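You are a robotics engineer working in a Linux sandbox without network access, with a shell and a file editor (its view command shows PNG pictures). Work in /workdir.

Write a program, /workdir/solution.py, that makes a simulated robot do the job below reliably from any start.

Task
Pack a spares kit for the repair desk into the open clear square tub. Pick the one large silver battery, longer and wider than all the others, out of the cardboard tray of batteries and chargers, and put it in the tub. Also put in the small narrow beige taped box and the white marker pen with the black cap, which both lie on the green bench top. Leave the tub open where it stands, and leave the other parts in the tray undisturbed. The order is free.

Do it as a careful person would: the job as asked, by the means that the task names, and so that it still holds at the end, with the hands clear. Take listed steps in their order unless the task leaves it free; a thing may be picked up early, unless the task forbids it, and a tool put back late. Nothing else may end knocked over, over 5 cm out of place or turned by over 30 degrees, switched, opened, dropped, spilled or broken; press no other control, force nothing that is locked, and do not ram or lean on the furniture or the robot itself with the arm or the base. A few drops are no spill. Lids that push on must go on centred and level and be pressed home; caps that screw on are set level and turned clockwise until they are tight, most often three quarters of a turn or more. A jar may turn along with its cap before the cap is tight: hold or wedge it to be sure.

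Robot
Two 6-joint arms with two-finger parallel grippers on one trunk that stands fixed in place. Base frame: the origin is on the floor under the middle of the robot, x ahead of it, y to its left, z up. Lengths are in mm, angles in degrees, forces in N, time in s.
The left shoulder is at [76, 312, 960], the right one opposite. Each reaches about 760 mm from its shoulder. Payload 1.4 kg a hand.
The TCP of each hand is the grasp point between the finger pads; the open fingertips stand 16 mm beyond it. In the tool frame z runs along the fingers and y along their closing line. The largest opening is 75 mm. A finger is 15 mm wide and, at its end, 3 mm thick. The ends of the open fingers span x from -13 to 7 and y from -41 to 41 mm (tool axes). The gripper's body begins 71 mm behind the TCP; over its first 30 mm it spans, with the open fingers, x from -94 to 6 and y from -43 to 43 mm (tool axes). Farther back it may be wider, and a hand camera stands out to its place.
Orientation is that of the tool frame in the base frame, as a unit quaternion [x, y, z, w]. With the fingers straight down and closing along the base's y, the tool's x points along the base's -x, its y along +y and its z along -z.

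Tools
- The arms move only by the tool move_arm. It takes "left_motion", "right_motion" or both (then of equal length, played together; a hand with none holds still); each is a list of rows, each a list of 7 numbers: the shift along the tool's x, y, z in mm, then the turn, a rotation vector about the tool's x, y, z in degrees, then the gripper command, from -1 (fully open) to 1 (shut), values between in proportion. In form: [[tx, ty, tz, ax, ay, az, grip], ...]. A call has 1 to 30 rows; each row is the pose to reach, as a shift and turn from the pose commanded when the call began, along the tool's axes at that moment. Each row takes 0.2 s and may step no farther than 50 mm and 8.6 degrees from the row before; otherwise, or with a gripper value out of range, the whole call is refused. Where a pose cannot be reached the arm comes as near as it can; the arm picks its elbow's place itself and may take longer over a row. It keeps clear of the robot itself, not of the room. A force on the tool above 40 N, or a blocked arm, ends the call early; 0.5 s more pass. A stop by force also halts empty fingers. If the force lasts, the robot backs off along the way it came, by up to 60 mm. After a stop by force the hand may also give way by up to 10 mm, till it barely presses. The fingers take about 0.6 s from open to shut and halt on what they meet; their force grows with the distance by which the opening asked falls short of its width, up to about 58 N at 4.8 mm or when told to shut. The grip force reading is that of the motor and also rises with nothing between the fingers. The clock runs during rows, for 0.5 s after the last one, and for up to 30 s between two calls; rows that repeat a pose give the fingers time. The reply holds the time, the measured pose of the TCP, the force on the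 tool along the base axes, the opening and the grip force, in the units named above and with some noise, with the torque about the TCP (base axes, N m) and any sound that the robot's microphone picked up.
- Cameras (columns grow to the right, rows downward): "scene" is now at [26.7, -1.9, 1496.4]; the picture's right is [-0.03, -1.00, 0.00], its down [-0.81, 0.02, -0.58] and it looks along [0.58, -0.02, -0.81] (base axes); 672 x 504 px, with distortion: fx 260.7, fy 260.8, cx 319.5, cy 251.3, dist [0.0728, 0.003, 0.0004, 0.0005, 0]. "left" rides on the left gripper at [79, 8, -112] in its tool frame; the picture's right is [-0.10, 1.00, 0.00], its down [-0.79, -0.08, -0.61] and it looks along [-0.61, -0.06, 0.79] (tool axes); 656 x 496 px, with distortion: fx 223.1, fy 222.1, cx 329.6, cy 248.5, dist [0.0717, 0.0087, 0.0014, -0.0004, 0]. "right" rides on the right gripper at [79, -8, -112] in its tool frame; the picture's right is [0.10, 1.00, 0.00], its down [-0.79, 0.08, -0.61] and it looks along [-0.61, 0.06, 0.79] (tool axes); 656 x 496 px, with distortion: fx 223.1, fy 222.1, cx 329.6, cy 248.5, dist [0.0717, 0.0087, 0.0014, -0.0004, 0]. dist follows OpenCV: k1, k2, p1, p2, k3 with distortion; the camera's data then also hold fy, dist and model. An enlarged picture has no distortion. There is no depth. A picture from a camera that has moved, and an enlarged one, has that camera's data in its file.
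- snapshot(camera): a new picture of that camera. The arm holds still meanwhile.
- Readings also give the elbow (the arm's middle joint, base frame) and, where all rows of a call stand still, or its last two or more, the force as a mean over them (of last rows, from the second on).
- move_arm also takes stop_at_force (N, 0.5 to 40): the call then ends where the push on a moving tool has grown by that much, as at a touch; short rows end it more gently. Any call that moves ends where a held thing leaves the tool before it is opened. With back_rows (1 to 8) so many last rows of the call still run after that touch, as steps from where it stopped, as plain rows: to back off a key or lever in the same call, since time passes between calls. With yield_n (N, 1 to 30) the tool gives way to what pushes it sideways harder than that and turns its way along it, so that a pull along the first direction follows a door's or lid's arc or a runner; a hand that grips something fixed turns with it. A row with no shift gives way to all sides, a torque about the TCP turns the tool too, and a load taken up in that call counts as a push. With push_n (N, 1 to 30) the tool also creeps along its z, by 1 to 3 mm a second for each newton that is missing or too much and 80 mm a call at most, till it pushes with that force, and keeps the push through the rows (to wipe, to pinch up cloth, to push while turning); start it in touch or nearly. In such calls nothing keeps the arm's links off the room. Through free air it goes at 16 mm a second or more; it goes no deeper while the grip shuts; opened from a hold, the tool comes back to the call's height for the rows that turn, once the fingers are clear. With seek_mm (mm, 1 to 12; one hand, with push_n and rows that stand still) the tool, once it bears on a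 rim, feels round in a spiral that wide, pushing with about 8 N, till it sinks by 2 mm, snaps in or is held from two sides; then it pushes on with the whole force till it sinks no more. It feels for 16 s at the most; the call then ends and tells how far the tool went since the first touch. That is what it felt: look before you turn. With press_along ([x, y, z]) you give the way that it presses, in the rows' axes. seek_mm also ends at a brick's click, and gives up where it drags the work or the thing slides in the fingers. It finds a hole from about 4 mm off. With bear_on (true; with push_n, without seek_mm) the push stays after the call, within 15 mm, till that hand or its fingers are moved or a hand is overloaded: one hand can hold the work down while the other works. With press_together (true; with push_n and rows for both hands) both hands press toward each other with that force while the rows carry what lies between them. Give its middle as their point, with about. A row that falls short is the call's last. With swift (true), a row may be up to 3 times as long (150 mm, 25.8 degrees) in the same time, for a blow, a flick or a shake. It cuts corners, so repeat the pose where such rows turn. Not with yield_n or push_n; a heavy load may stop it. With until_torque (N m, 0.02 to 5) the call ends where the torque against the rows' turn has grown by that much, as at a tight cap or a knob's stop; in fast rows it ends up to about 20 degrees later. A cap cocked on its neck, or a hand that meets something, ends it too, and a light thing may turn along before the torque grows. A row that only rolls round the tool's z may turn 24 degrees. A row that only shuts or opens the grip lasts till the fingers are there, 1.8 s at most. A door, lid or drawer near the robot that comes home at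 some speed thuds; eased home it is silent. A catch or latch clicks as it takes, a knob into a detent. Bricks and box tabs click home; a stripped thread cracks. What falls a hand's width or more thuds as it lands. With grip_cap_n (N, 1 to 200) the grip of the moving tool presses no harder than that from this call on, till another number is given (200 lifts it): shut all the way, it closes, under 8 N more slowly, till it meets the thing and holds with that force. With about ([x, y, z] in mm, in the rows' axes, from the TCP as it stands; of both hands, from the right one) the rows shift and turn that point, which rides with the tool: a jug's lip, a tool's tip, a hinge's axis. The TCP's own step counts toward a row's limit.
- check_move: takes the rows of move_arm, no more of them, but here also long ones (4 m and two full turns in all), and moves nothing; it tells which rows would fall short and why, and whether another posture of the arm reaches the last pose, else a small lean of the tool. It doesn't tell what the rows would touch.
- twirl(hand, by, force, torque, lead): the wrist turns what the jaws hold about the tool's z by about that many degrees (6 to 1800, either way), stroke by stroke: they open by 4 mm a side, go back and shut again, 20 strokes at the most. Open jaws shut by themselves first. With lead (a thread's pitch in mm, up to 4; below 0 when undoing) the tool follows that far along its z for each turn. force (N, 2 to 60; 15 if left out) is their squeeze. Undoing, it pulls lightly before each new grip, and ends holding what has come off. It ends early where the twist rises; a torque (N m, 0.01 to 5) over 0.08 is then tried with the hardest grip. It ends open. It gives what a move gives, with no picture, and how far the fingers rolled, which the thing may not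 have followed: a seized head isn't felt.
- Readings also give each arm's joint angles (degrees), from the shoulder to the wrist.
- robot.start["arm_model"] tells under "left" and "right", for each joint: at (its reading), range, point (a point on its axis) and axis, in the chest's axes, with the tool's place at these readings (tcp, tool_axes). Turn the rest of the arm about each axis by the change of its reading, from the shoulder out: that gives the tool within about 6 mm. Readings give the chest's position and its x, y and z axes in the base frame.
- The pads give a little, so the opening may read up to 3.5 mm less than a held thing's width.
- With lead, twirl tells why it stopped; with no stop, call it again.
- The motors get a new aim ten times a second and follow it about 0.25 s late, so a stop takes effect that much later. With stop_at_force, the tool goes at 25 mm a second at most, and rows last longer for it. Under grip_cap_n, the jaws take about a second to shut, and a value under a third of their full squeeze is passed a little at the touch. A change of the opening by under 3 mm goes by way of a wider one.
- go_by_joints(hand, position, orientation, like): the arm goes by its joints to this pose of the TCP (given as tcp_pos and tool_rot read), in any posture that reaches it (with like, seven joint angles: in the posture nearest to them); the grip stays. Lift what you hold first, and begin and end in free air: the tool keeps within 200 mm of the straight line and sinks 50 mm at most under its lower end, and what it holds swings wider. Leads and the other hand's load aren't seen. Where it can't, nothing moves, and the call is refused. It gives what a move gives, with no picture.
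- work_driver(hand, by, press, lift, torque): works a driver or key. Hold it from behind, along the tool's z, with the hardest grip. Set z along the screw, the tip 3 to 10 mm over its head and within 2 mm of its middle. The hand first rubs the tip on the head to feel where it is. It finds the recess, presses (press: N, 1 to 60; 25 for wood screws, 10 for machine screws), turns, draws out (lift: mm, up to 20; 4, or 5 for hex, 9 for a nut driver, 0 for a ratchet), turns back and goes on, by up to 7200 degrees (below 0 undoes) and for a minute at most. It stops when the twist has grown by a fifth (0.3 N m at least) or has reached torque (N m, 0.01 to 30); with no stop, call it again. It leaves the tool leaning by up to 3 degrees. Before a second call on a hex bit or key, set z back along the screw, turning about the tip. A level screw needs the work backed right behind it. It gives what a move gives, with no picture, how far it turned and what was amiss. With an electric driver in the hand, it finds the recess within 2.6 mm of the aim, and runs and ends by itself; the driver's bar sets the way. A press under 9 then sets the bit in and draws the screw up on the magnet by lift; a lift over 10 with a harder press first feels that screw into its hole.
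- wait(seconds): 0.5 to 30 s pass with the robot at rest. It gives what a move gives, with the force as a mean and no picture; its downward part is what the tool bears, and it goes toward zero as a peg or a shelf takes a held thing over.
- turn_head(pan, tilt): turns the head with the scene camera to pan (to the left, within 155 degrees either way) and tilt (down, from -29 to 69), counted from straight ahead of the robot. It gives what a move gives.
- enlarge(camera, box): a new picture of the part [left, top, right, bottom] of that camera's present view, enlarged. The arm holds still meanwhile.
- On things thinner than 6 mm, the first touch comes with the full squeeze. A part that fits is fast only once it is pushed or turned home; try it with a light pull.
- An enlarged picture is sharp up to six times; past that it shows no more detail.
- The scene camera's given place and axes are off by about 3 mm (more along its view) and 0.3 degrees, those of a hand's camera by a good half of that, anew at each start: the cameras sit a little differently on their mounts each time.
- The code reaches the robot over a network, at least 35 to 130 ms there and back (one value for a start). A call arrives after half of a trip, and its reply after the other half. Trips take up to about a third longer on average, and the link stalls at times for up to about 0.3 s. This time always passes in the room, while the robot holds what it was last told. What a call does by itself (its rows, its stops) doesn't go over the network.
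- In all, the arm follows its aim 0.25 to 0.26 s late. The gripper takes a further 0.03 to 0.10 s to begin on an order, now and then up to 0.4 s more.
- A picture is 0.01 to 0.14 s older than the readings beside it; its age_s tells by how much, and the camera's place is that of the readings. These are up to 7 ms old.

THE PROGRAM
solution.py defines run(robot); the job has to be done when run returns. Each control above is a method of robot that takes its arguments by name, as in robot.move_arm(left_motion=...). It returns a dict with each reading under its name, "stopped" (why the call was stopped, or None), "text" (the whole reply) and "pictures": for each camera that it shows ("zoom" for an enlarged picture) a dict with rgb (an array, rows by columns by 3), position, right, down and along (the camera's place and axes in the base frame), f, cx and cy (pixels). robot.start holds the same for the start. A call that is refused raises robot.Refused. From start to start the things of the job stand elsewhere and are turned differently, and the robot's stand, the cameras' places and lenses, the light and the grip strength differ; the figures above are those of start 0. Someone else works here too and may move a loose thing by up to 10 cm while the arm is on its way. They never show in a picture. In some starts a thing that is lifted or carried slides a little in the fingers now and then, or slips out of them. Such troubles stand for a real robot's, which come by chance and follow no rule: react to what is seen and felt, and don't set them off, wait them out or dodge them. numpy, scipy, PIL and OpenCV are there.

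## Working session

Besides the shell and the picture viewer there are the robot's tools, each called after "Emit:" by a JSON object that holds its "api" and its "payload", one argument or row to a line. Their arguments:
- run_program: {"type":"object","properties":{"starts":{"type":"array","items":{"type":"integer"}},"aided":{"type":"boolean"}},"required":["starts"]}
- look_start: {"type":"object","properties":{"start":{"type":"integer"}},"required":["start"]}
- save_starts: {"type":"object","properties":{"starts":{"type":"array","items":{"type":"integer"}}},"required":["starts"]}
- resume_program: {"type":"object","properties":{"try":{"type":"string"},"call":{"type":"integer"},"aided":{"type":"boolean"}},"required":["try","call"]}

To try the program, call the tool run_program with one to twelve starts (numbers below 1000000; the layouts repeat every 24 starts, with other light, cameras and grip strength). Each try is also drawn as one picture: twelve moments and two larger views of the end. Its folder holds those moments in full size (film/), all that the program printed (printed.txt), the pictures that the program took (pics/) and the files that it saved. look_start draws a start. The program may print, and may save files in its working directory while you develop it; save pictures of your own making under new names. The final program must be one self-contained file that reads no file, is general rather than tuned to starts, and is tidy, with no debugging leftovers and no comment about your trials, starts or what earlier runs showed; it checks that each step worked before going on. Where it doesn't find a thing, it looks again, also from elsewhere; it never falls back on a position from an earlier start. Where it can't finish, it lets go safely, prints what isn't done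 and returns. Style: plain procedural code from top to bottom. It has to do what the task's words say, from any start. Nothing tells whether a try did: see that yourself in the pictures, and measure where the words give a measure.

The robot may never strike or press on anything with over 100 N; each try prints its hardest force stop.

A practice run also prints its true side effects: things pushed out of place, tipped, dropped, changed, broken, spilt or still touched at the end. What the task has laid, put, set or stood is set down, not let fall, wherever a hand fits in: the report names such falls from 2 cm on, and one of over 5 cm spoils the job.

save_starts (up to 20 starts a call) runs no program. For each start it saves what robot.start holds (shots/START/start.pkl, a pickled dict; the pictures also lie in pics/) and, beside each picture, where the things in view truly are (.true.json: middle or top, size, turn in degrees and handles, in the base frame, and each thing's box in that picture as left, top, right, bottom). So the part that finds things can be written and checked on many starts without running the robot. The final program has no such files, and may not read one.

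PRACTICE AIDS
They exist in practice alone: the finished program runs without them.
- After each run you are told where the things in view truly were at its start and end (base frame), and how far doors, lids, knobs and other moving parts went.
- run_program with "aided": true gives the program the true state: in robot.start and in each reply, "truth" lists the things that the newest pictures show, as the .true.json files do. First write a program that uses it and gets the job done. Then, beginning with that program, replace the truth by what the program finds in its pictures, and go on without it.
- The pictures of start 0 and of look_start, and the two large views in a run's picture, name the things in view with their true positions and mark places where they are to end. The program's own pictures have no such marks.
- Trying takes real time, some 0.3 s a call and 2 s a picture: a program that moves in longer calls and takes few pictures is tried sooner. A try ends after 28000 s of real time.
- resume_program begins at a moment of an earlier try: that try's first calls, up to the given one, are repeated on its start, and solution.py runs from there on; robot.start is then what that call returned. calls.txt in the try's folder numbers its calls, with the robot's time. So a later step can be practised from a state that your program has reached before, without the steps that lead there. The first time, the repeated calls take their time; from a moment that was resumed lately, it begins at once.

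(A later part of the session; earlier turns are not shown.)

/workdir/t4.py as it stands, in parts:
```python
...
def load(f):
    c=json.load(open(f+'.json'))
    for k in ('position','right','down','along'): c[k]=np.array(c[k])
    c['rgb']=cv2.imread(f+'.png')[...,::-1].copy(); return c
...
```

Emit:
{"api": "run_program", "payload": {
  "starts": [3,4,6,11,14,17],
  "aided": true
}}

```text
start 3: the program ran to its end; ended at 47 s after 28 calls; force stops 0; side effects: none; picture: runs/005_start3/film.png
truly, at the start (base frame, mm): large battery middle [620.0, 355.0, 731.0], turned -92.0 degrees; clear kit tub middle [660.0, 4.0, 770.0], turned -3.0 degrees; narrow taped box middle [534.0, -161.0, 740.0], turned -8.0 degrees; marker pen middle [399.0, -22.0, 729.0], turned -178.0 degrees; kit leaflet middle [407.0, 478.0, 753.0], its own corners [[437.0, 520.0, 752.0], [383.0, 524.0, 752.0], [377.0, 436.0, 752.0], [431.0, 432.0, 753.0]], 100% lying open; folded leaflet middle [407.0, 469.0, 752.0], turned -178.0 degrees; folded leaflet middle [408.0, 467.0, 749.0], turned 179.0 degrees; folded leaflet middle [407.0, 471.0, 743.0], turned -177.0 degrees; folded leaflet middle [408.0, 472.0, 740.0], turned 177.0 degrees; folded leaflet middle [407.0, 471.0, 738.0], turned 176.0 degrees; fitting guide middle [437.0, 468.0, 756.0], its own corners [[491.0, 518.0, 734.0], [378.0, 517.0, 759.0], [380.0, 417.0, 764.0], [495.0, 419.0, 739.0]], 100% lying open; folded leaflet middle [409.0, 470.0, 732.0], turned 179.0 degrees; folded leaflet middle [407.0, 471.0, 729.0], turned -178.0 degrees; folded leaflet middle [408.0, 469.0, 728.0], turned 178.0 degrees; folded leaflet middle [407.0, 468.0, 726.0], turned 180.0 degrees; small battery middle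 [410.0, 336.0, 750.0], turned 140.0 degrees
truly, at the end (base frame, mm): large battery middle [620.0, 355.0, 731.0], turned -92.0 degrees; clear kit tub middle [660.0, 4.0, 770.0], turned -3.0 degrees; narrow taped box middle [440.0, -187.0, 740.0], turned -4.0 degrees; marker pen middle [399.0, -22.0, 729.0], turned -178.0 degrees; fitting guide middle [437.0, 468.0, 756.0], its own corners [[491.0, 518.0, 734.0], [378.0, 517.0, 759.0], [380.0, 417.0, 764.0], [495.0, 419.0, 739.0]], 100% lying open; usb charger middle [491.0, 429.0, 758.0], turned -150.0 degrees; small battery middle [410.0, 336.0, 750.0], turned 140.0 degrees; small battery middle [421.0, 350.0, 743.0], turned 77.0 degrees; usb charger middle [480.0, 419.0, 737.0], turned -64.0 degrees; usb charger middle [488.0, 457.0, 729.0], turned -99.0 degrees; usb charger middle [492.0, 427.0, 749.0], turned -156.0 degrees; usb charger middle [504.0, 467.0, 742.0], turned -178.0 degrees; small battery middle [417.0, 349.0, 735.0], turned 108.0 degrees; small battery middle [455.0, 340.0, 744.0], turned 0.0 degrees; usb charger middle [511.0, 515.0, 729.0], turned -164.0 degrees; usb charger middle [524.0, 497.0, 740.0], turned -170.0 degrees
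truly, parts that move: ring-marked carton tongue turns from 18 (shut) to 108 (open) degrees: 100 at the start, 100 to 100 on the way, 100 at the end; dot-marked carton bottom tongue turns from 18 (shut) to 108 (open) degrees: 108 at the start, 108 to 108 on the way, 108 at the end; dot-marked carton bottom lid turns from 0 (shut) to 150 (open) degrees: 90 at the start, 90 to 90 on the way, 90 at the end; ring-marked carton lid turns from 0 (shut) to 150 (open) degrees: 88 at the start, 88 to 88 on the way, 88 at the end; dot-marked carton bottom plain-side flap turns from 0 (shut) to 120 (open) degrees: 89.9 at the start, 89.9 to 89.9 on the way, 89.9 at the end; ring-marked carton seam-side flap turns from 0 (shut) to 120 (open) degrees: 92 at the start, 92 to 92 on the way, 92 at the end; ring-marked carton plain-side flap turns from 0 (shut) to 120 (open) degrees: 92 at the start, 92 to 92 on the way, 92 at the end

start 4: the program ran to its end; ended at 48 s after 28 calls; force stops 0; side effects: none; picture: runs/005_start4/film.png
truly, at the start (base frame, mm): large battery middle [570.0, 355.0, 731.0], turned -92.0 degrees; clear kit tub middle [560.0, -24.0, 770.0], turned 6.0 degrees; narrow taped box middle [468.0, -260.0, 740.0], turned -37.0 degrees; marker pen middle [346.0, 23.0, 729.0], turned 95.0 degrees; kit leaflet middle [357.0, 478.0, 753.0], its own corners [[387.0, 520.0, 752.0], [333.0, 524.0, 752.0], [327.0, 436.0, 752.0], [381.0, 432.0, 753.0]], 100% lying open; folded leaflet middle [357.0, 469.0, 752.0], turned -178.0 degrees; folded leaflet middle [358.0, 467.0, 749.0], turned 179.0 degrees; folded leaflet middle [357.0, 472.0, 743.0], turned -177.0 degrees; fitting guide middle [387.0, 468.0, 756.0], its own corners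 [[441.0, 518.0, 734.0], [328.0, 517.0, 759.0], [330.0, 417.0, 764.0], [445.0, 419.0, 739.0]], 100% lying open; folded leaflet middle [358.0, 472.0, 740.0], turned 177.0 degrees; folded leaflet middle [357.0, 471.0, 738.0], turned 176.0 degrees; folded leaflet middle [358.0, 473.0, 734.0], turned -180.0 degrees; folded leaflet middle [359.0, 470.0, 732.0], turned 179.0 degrees; folded leaflet middle [357.0, 471.0, 729.0], turned -178.0 degrees; folded leaflet middle [358.0, 469.0, 728.0], turned 178.0 degrees; folded leaflet middle [357.0, 468.0, 726.0], turned 180.0 degrees
truly, at the end (base frame, mm): large battery middle [570.0, 355.0, 731.0], turned -92.0 degrees; clear kit tub middle [560.0, -24.0, 770.0], turned 6.0 degrees; narrow taped box middle [468.0, -260.0, 740.0], turned -37.0 degrees; marker pen middle [346.0, 23.0, 729.0], turned 95.0 degrees; fitting guide middle [387.0, 468.0, 756.0], its own corners [[441.0, 518.0, 734.0], [328.0, 517.0, 759.0], [330.0, 417.0, 764.0], [445.0, 419.0, 739.0]], 100% lying open; usb charger middle [441.0, 429.0, 758.0], turned -150.0 degrees; usb charger middle [442.0, 427.0, 749.0], turned -156.0 degrees; usb charger middle [430.0, 419.0, 737.0], turned -64.0 degrees; usb charger middle [438.0, 457.0, 729.0], turned -99.0 degrees; usb charger middle [454.0, 467.0, 742.0], turned -178.0 degrees; small battery middle [360.0, 336.0, 750.0], turned 140.0 degrees; small battery middle [371.0, 350.0, 743.0], turned 77.0 degrees; usb charger middle [461.0, 515.0, 729.0], turned -164.0 degrees; small battery middle [405.0, 340.0, 744.0], turned 0.0 degrees; usb charger middle [474.0, 497.0, 740.0], turned -170.0 degrees; small battery middle [367.0, 349.0, 735.0], turned 108.0 degrees
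truly, parts that move: ring-marked carton tongue turns from 18 (shut) to 108 (open) degrees: 100 at the start, 100 to 100 on the way, 100 at the end; dot-marked carton bottom tongue turns from 18 (shut) to 108 (open) degrees: 108 at the start, 108 to 108 on the way, 108 at the end; dot-marked carton bottom plain-side flap turns from 0 (shut) to 120 (open) degrees: 89.9 at the start, 89.9 to 89.9 on the way, 89.9 at the end; ring-marked carton lid turns from 0 (shut) to 150 (open) degrees: 88 at the start, 88 to 88 on the way, 88 at the end

start 6: the program ran to its end; ended at 46 s after 28 calls; force stops 0; side effects: none; picture: runs/005_start6/film.png
truly, at the start (base frame, mm): large battery middle [570.0, 405.0, 731.0], turned -92.0 degrees; clear kit tub middle [597.0, 35.0, 770.0], turned -21.0 degrees; narrow taped box middle [394.0, -38.0, 740.0], turned -15.0 degrees; marker pen middle [351.0, 112.0, 729.0], turned -165.0 degrees; kit leaflet middle [357.0, 528.0, 753.0], its own corners [[387.0, 570.0, 752.0], [333.0, 574.0, 752.0], [327.0, 486.0, 752.0], [381.0, 482.0, 753.0]], 100% lying open; folded leaflet middle [357.0, 519.0, 752.0], turned -178.0 degrees; folded leaflet middle [358.0, 517.0, 749.0], turned 179.0 degrees; folded leaflet middle [358.0, 522.0, 743.0], turned -177.0 degrees; folded leaflet middle [359.0, 522.0, 740.0], turned 177.0 degrees; folded leaflet middle [357.0, 521.0, 738.0], turned 176.0 degrees; fitting guide middle [387.0, 518.0, 756.0], its own corners [[441.0, 568.0, 734.0], [328.0, 567.0, 759.0], [330.0, 467.0, 764.0], [445.0, 469.0, 739.0]], 100% lying open; folded leaflet middle [358.0, 523.0, 734.0], turned -180.0 degrees; folded leaflet middle [359.0, 520.0, 732.0], turned 179.0 degrees; folded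 leaflet middle [357.0, 521.0, 729.0], turned -178.0 degrees; folded leaflet middle [358.0, 519.0, 728.0], turned 178.0 degrees; folded leaflet middle [357.0, 518.0, 726.0], turned 180.0 degrees
truly, at the end (base frame, mm): large battery middle [570.0, 405.0, 731.0], turned -92.0 degrees; clear kit tub middle [597.0, 35.0, 770.0], turned -21.0 degrees; narrow taped box middle [394.0, -38.0, 740.0], turned -15.0 degrees; marker pen middle [351.0, 112.0, 729.0], turned -165.0 degrees; folded leaflet middle [358.0, 517.0, 749.0], turned 179.0 degrees; fitting guide middle [387.0, 518.0, 756.0], its own corners [[441.0, 568.0, 734.0], [328.0, 567.0, 759.0], [330.0, 467.0, 764.0], [445.0, 469.0, 739.0]], 100% lying open; small battery middle [360.0, 386.0, 750.0], turned 140.0 degrees; small battery middle [371.0, 400.0, 743.0], turned 77.0 degrees; usb charger middle [441.0, 479.0, 758.0], turned -150.0 degrees; small battery middle [405.0, 390.0, 744.0], turned 0.0 degrees; small battery middle [367.0, 399.0, 735.0], turned 108.0 degrees; usb charger middle [430.0, 469.0, 737.0], turned -64.0 degrees; usb charger middle [442.0, 477.0, 749.0], turned -156.0 degrees; small battery middle [369.0, 379.0, 728.0], turned -162.0 degrees; usb charger middle [438.0, 507.0, 729.0], turned -99.0 degrees; usb charger middle [454.0, 517.0, 742.0], turned -178.0 degrees
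truly, parts that move: ring-marked carton tongue turns from 18 (shut) to 108 (open) degrees: 100 at the start, 100 to 100 on the way, 100 at the end; dot-marked carton bottom tongue turns from 18 (shut) to 108 (open) degrees: 108 at the start, 108 to 108 on the way, 108 at the end; ring-marked carton lid turns from 0 (shut) to 150 (open) degrees: 88 at the start, 88 to 88 on the way, 88 at the end; dot-marked carton bottom lid turns from 0 (shut) to 150 (open) degrees: 90 at the start, 90 to 90 on the way, 90 at the end; dot-marked carton bottom plain-side flap turns from 0 (shut) to 120 (open) degrees: 89.9 at the start, 89.9 to 89.9 on the way, 89.9 at the end; ring-marked carton plain-side flap turns from 0 (shut) to 120 (open) degrees: 92 at the start, 92 to 92 on the way, 92 at the end

start 11: the program ran to its end; ended at 45 s after 28 calls; force stops 0; side effects: none; picture: runs/005_start11/film.png
truly, at the start (base frame, mm): large battery middle [570.0, 355.0, 731.0], turned -92.0 degrees; clear kit tub middle [574.0, 3.0, 770.0], turned 7.0 degrees; narrow taped box middle [377.0, -234.0, 740.0], turned 142.0 degrees; marker pen middle [359.0, 27.0, 729.0], turned -144.0 degrees; small battery middle [366.0, 162.0, 758.0], turned -164.0 degrees; small battery middle [353.0, 171.0, 750.0], turned 158.0 degrees; small battery middle [357.0, 151.0, 743.0], turned -141.0 degrees; small battery middle [369.0, 177.0, 735.0], turned 101.0 degrees; small battery middle [355.0, 208.0, 738.0], turned -161.0 degrees; small battery middle [406.0, 206.0, 748.0], turned 24.0 degrees; small battery middle [387.0, 153.0, 728.0], turned -63.0 degrees; small battery middle [341.0, 207.0, 728.0], turned -112.0 degrees; small battery middle [448.0,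 163.0, 743.0], turned -36.0 degrees; small battery middle [387.0, 213.0, 735.0], turned -39.0 degrees; small battery middle [428.0, 201.0, 750.0], turned -126.0 degrees; small battery middle [379.0, 208.0, 728.0], turned -93.0 degrees
truly, at the end (base frame, mm): large battery middle [570.0, 355.0, 731.0], turned -92.0 degrees; clear kit tub middle [574.0, 3.0, 770.0], turned 7.0 degrees; narrow taped box middle [377.0, -234.0, 740.0], turned 142.0 degrees; marker pen middle [359.0, 27.0, 729.0], turned -144.0 degrees; fitting guide middle [387.0, 468.0, 756.0], its own corners [[441.0, 518.0, 734.0], [328.0, 517.0, 759.0], [330.0, 417.0, 764.0], [445.0, 419.0, 739.0]], 100% lying open; usb charger middle [441.0, 429.0, 758.0], turned -150.0 degrees; usb charger middle [430.0, 419.0, 737.0], turned -64.0 degrees; usb charger middle [442.0, 427.0, 749.0], turned -156.0 degrees; usb charger middle [438.0, 457.0, 729.0], turned -99.0 degrees; usb charger middle [454.0, 467.0, 742.0], turned -178.0 degrees; small battery middle [371.0, 350.0, 743.0], turned 77.0 degrees; small battery middle [360.0, 336.0, 750.0], turned 140.0 degrees; usb charger middle [461.0, 515.0, 729.0], turned -164.0 degrees; usb charger middle [474.0, 497.0, 740.0], turned -170.0 degrees; small battery middle [405.0, 340.0, 744.0], turned 0.0 degrees; small battery middle [367.0, 349.0, 735.0], turned 108.0 degrees
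truly, parts that move: ring-marked carton tongue turns from 18 (shut) to 108 (open) degrees: 100 at the start, 100 to 100 on the way, 100 at the end; dot-marked carton bottom tongue turns from 18 (shut) to 108 (open) degrees: 108 at the start, 108 to 108 on the way, 108 at the end; dot-marked carton bottom plain-side flap turns from 0 (shut) to 120 (open) degrees: 89.9 at the start, 89.9 to 89.9 on the way, 89.9 at the end

start 14: the program ran to its end; ended at 50 s after 28 calls; force stops 0; side effects: none; picture: runs/005_start14/film.png
truly, at the start (base frame, mm): large battery middle [620.0, 405.0, 731.0], turned -92.0 degrees; clear kit tub middle [647.0, 43.0, 770.0], turned -165.0 degrees; narrow taped box middle [556.0, -181.0, 740.0], turned 30.0 degrees; marker pen middle [450.0, 35.0, 729.0], turned -58.0 degrees; folded leaflet middle [407.0, 519.0, 752.0], turned -178.0 degrees; folded leaflet middle [408.0, 517.0, 749.0], turned 179.0 degrees; folded leaflet middle [409.0, 522.0, 740.0], turned 177.0 degrees; fitting guide middle [437.0, 518.0, 756.0], its own corners [[491.0, 568.0, 734.0], [378.0, 567.0, 759.0], [380.0, 467.0, 764.0], [495.0, 469.0, 739.0]], 100% lying open; folded leaflet middle [409.0, 520.0, 732.0], turned 179.0 degrees; folded leaflet middle [408.0, 519.0, 728.0], turned 178.0 degrees; small battery middle [410.0, 386.0, 750.0], turned 140.0 degrees; small battery middle [421.0, 400.0, 743.0], turned 77.0 degrees; small battery middle [455.0, 390.0, 744.0], turned 0.0 degrees; small battery middle [417.0, 399.0, 735.0], turned 108.0 degrees; small battery middle [419.0, 379.0, 728.0], turned -162.0 degrees; usb charger middle [491.0, 479.0, 758.0], turned -150.0 degrees
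truly, at the end (base frame, mm): large battery middle [620.0, 405.0, 731.0], turned -92.0 degrees; clear kit tub middle [647.0, 43.0, 770.0], turned -165.0 degrees; narrow taped box middle [556.0, -181.0, 740.0], turned 30.0 degrees; marker pen middle [450.0, 35.0, 729.0], turned -58.0 degrees; fitting guide middle [437.0, 518.0, 756.0], its own corners [[491.0, 568.0, 734.0], [378.0, 567.0, 759.0], [380.0, 467.0, 764.0], [495.0, 469.0, 739.0]], 100% lying open; small battery middle [410.0, 386.0, 750.0], turned 140.0 degrees; small battery middle [421.0, 400.0, 743.0], turned 77.0 degrees; small battery middle [417.0, 399.0, 735.0], turned 108.0 degrees; usb charger middle [491.0, 479.0, 758.0], turned -150.0 degrees; small battery middle [455.0, 390.0, 744.0], turned 0.0 degrees; usb charger middle [480.0, 469.0, 737.0], turned -64.0 degrees; small battery middle [419.0, 379.0, 728.0], turned -162.0 degrees; usb charger middle [492.0, 477.0, 749.0], turned -156.0 degrees; usb charger middle [488.0, 507.0, 729.0], turned -99.0 degrees; usb charger middle [504.0, 517.0, 742.0], turned -178.0 degrees; small battery middle [421.0, 338.0, 753.0], turned 88.0 degrees
truly, parts that move: ring-marked carton tongue turns from 18 (shut) to 108 (open) degrees: 100 at the start, 100 to 100 on the way, 100 at the end; dot-marked carton bottom tongue turns from 18 (shut) to 108 (open) degrees: 108 at the start, 108 to 108 on the way, 108 at the end; ring-marked carton lid turns from 0 (shut) to 150 (open) degrees: 88 at the start, 88 to 88 on the way, 88 at the end; dot-marked carton bottom lid turns from 0 (shut) to 150 (open) degrees: 90 at the start, 90 to 90 on the way, 90 at the end; dot-marked carton bottom plain-side flap turns from 0 (shut) to 120 (open) degrees: 89.9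 at the start, 89.9 to 89.9 on the way, 89.9 at the end; ring-marked carton plain-side flap turns from 0 (shut) to 120 (open) degrees: 92 at the start, 92 to 92 on the way, 92 at the end

start 17: the program ran to its end; ended at 48 s after 28 calls; force stops 0; side effects: none; picture: runs/005_start17/film.png
truly, at the start (base frame, mm): large battery middle [620.0, 355.0, 731.0], turned -92.0 degrees; clear kit tub middle [686.0, -16.0, 770.0], turned -102.0 degrees; narrow taped box middle [522.0, -159.0, 740.0], turned 72.0 degrees; marker pen middle [460.0, 44.0, 729.0], turned 156.0 degrees; kit leaflet middle [407.0, 478.0, 753.0], its own corners [[437.0, 520.0, 752.0], [383.0, 524.0, 752.0], [377.0, 436.0, 752.0], [431.0, 432.0, 753.0]], 100% lying open; folded leaflet middle [407.0, 469.0, 752.0], turned -178.0 degrees; folded leaflet middle [408.0, 467.0, 749.0], turned 179.0 degrees; folded leaflet middle [408.0, 472.0, 740.0], turned 177.0 degrees; fitting guide middle [437.0, 468.0, 756.0], its own corners [[491.0, 518.0, 734.0], [378.0, 517.0, 759.0], [380.0, 417.0, 764.0], [495.0, 419.0, 739.0]], 100% lying open; folded leaflet middle [409.0, 470.0, 732.0], turned 179.0 degrees; folded leaflet middle [408.0, 469.0, 728.0], turned 178.0 degrees; small battery middle [410.0, 336.0, 750.0], turned 140.0 degrees; small battery middle [421.0, 350.0, 743.0], turned 77.0 degrees; small battery middle [455.0, 340.0, 744.0], turned 0.0 degrees; usb charger middle [491.0, 429.0, 758.0], turned -150.0 degrees; small battery middle [417.0, 349.0, 735.0], turned 108.0 degrees
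truly, at the end (base frame, mm): large battery middle [620.0, 355.0, 731.0], turned -92.0 degrees; clear kit tub middle [686.0, -16.0, 770.0], turned -102.0 degrees; narrow taped box middle [522.0, -159.0, 740.0], turned 72.0 degrees; marker pen middle [460.0, 44.0, 729.0], turned 156.0 degrees; fitting guide middle [437.0, 468.0, 756.0], its own corners [[491.0, 518.0, 734.0], [378.0, 517.0, 759.0], [380.0, 417.0, 764.0], [495.0, 419.0, 739.0]], 100% lying open; usb charger middle [491.0, 429.0, 758.0], turned -150.0 degrees; small battery middle [410.0, 336.0, 750.0], turned 140.0 degrees; small battery middle [421.0, 350.0, 743.0], turned 77.0 degrees; usb charger middle [480.0, 419.0, 737.0], turned -64.0 degrees; usb charger middle [492.0, 427.0, 749.0], turned -156.0 degrees; usb charger middle [488.0, 457.0, 729.0], turned -99.0 degrees; small battery middle [417.0, 349.0, 735.0], turned 108.0 degrees; small battery middle [455.0, 340.0, 744.0], turned 0.0 degrees; usb charger middle [504.0, 467.0, 742.0], turned -178.0 degrees; usb charger middle [511.0, 515.0, 729.0], turned -164.0 degrees; usb charger middle [524.0, 497.0, 740.0], turned -170.0 degrees
truly, parts that move: ring-marked carton tongue turns from 18 (shut) to 108 (open) degrees: 100 at the start, 100 to 100 on the way, 100 at the end; ring-marked carton lid turns from 0 (shut) to 150 (open) degrees: 88 at the start, 88 to 88 on the way, 88 at the end; dot-marked carton bottom tongue turns from 18 (shut) to 108 (open) degrees: 108 at the start, 108 to 108 on the way, 108 at the end; dot-marked carton bottom lid turns from 0 (shut) to 150 (open) degrees: 90 at the start, 90 to 90 on the way, 90 at the end; ring-marked carton seam-side flap turns from 0 (shut) to 120 (open) degrees: 92 at the start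, 92 to 92 on the way, 92 at the end; dot-marked carton bottom plain-side flap turns from 0 (shut) to 120 (open) degrees: 89.9 at the start, 89.9 to 89.9 on the way, 89.9 at the end; ring-marked carton plain-side flap turns from 0 (shut) to 120 (open) degrees: 92 at the start, 92 to 92 on the way, 92 at the end; dot-marked carton bottom seam-side flap turns from 0 (shut) to 120 (open) degrees: 90 at the start, 90 to 90 on the way, 90 at the end
```

```bash
cd /workdir; ls runs; python3 - <<'E'
import pickle,glob,cv2,numpy as np
ims=[]
for f in sorted(glob.glob('runs/005*/data.pkl')):
    D=pickle.load(open(f,'rb'))
    ims+= [cv2.resize(z['rgb'][...,::-1],(500,376),interpolation=cv2.INTER_AREA) for z in D['zoom'][:2]]
while len(ims)%4: ims.append(ims[0]*0)
cv2.imwrite('v/a.png',np.vstack([np.hstack(ims[i:i+4]) for i in range(0,len(ims),4)]))
E
```

```text
002_start0
003_start0
004_start1
004_start2
005_start11
005_start14
005_start17
005_start3
005_start4
005_start6
```

View /workdir/v/a.png

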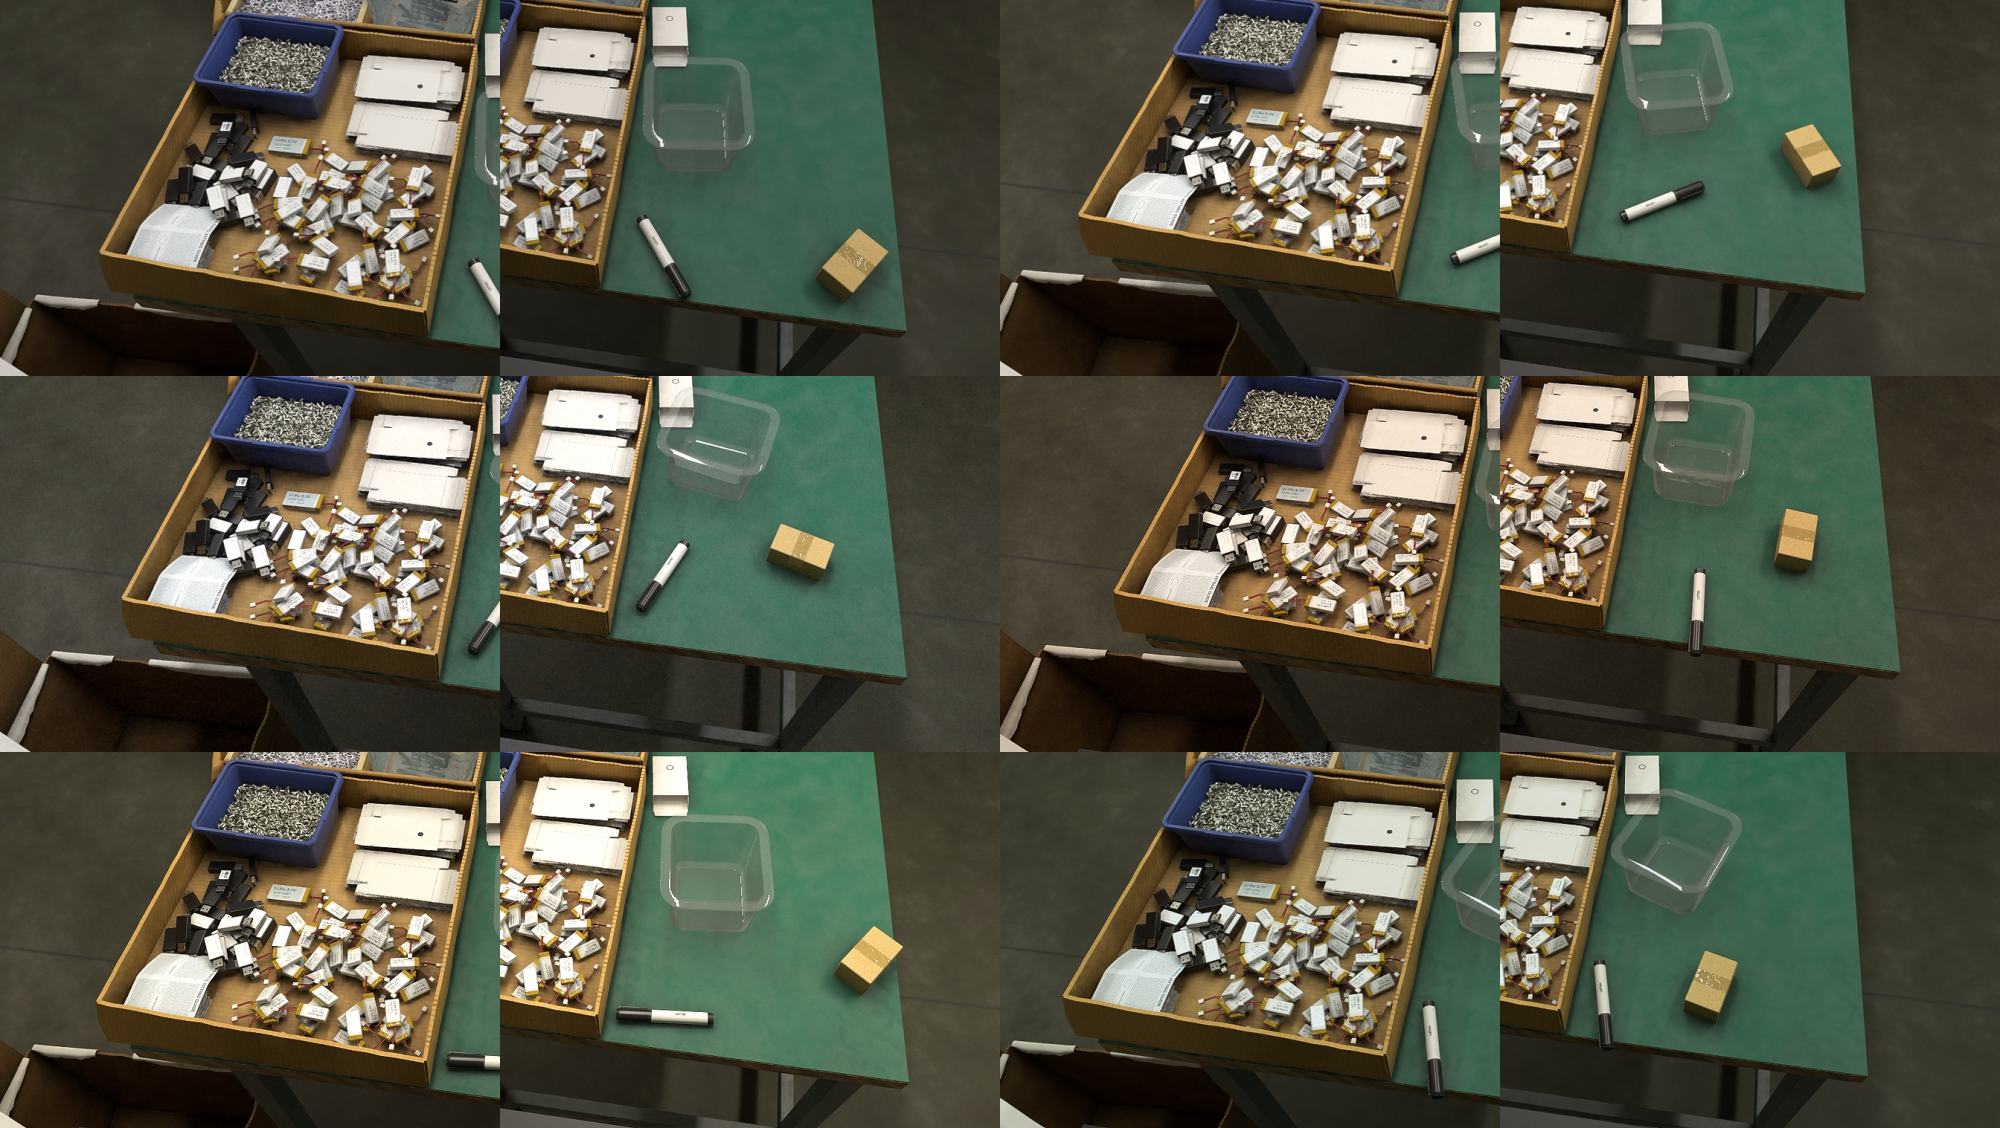

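```bash
cd /workdir; python3 - <<'E'
import pickle,glob,cv2,numpy as np
ims=[]
for f in sorted(glob.glob('runs/005*/data.pkl')):
    D=pickle.load(open(f,'rb'))
    for h in D['hand']:
        if 'tub' in h['tag']:
            L=np.log(cv2.GaussianBlur(h['cam']['rgb'].astype(np.float32),(0,0),0.7)+10)
            ims.append(np.clip((L[...,0]-L[...,1]+0.7)*330,0,255).astype(np.uint8)[:260,60:600])
cv2.imwrite('v/a.png',np.vstack([np.hstack(ims[i:i+3]) for i in range(0,len(ims),3)]))
E
```

```text
(no output)
```

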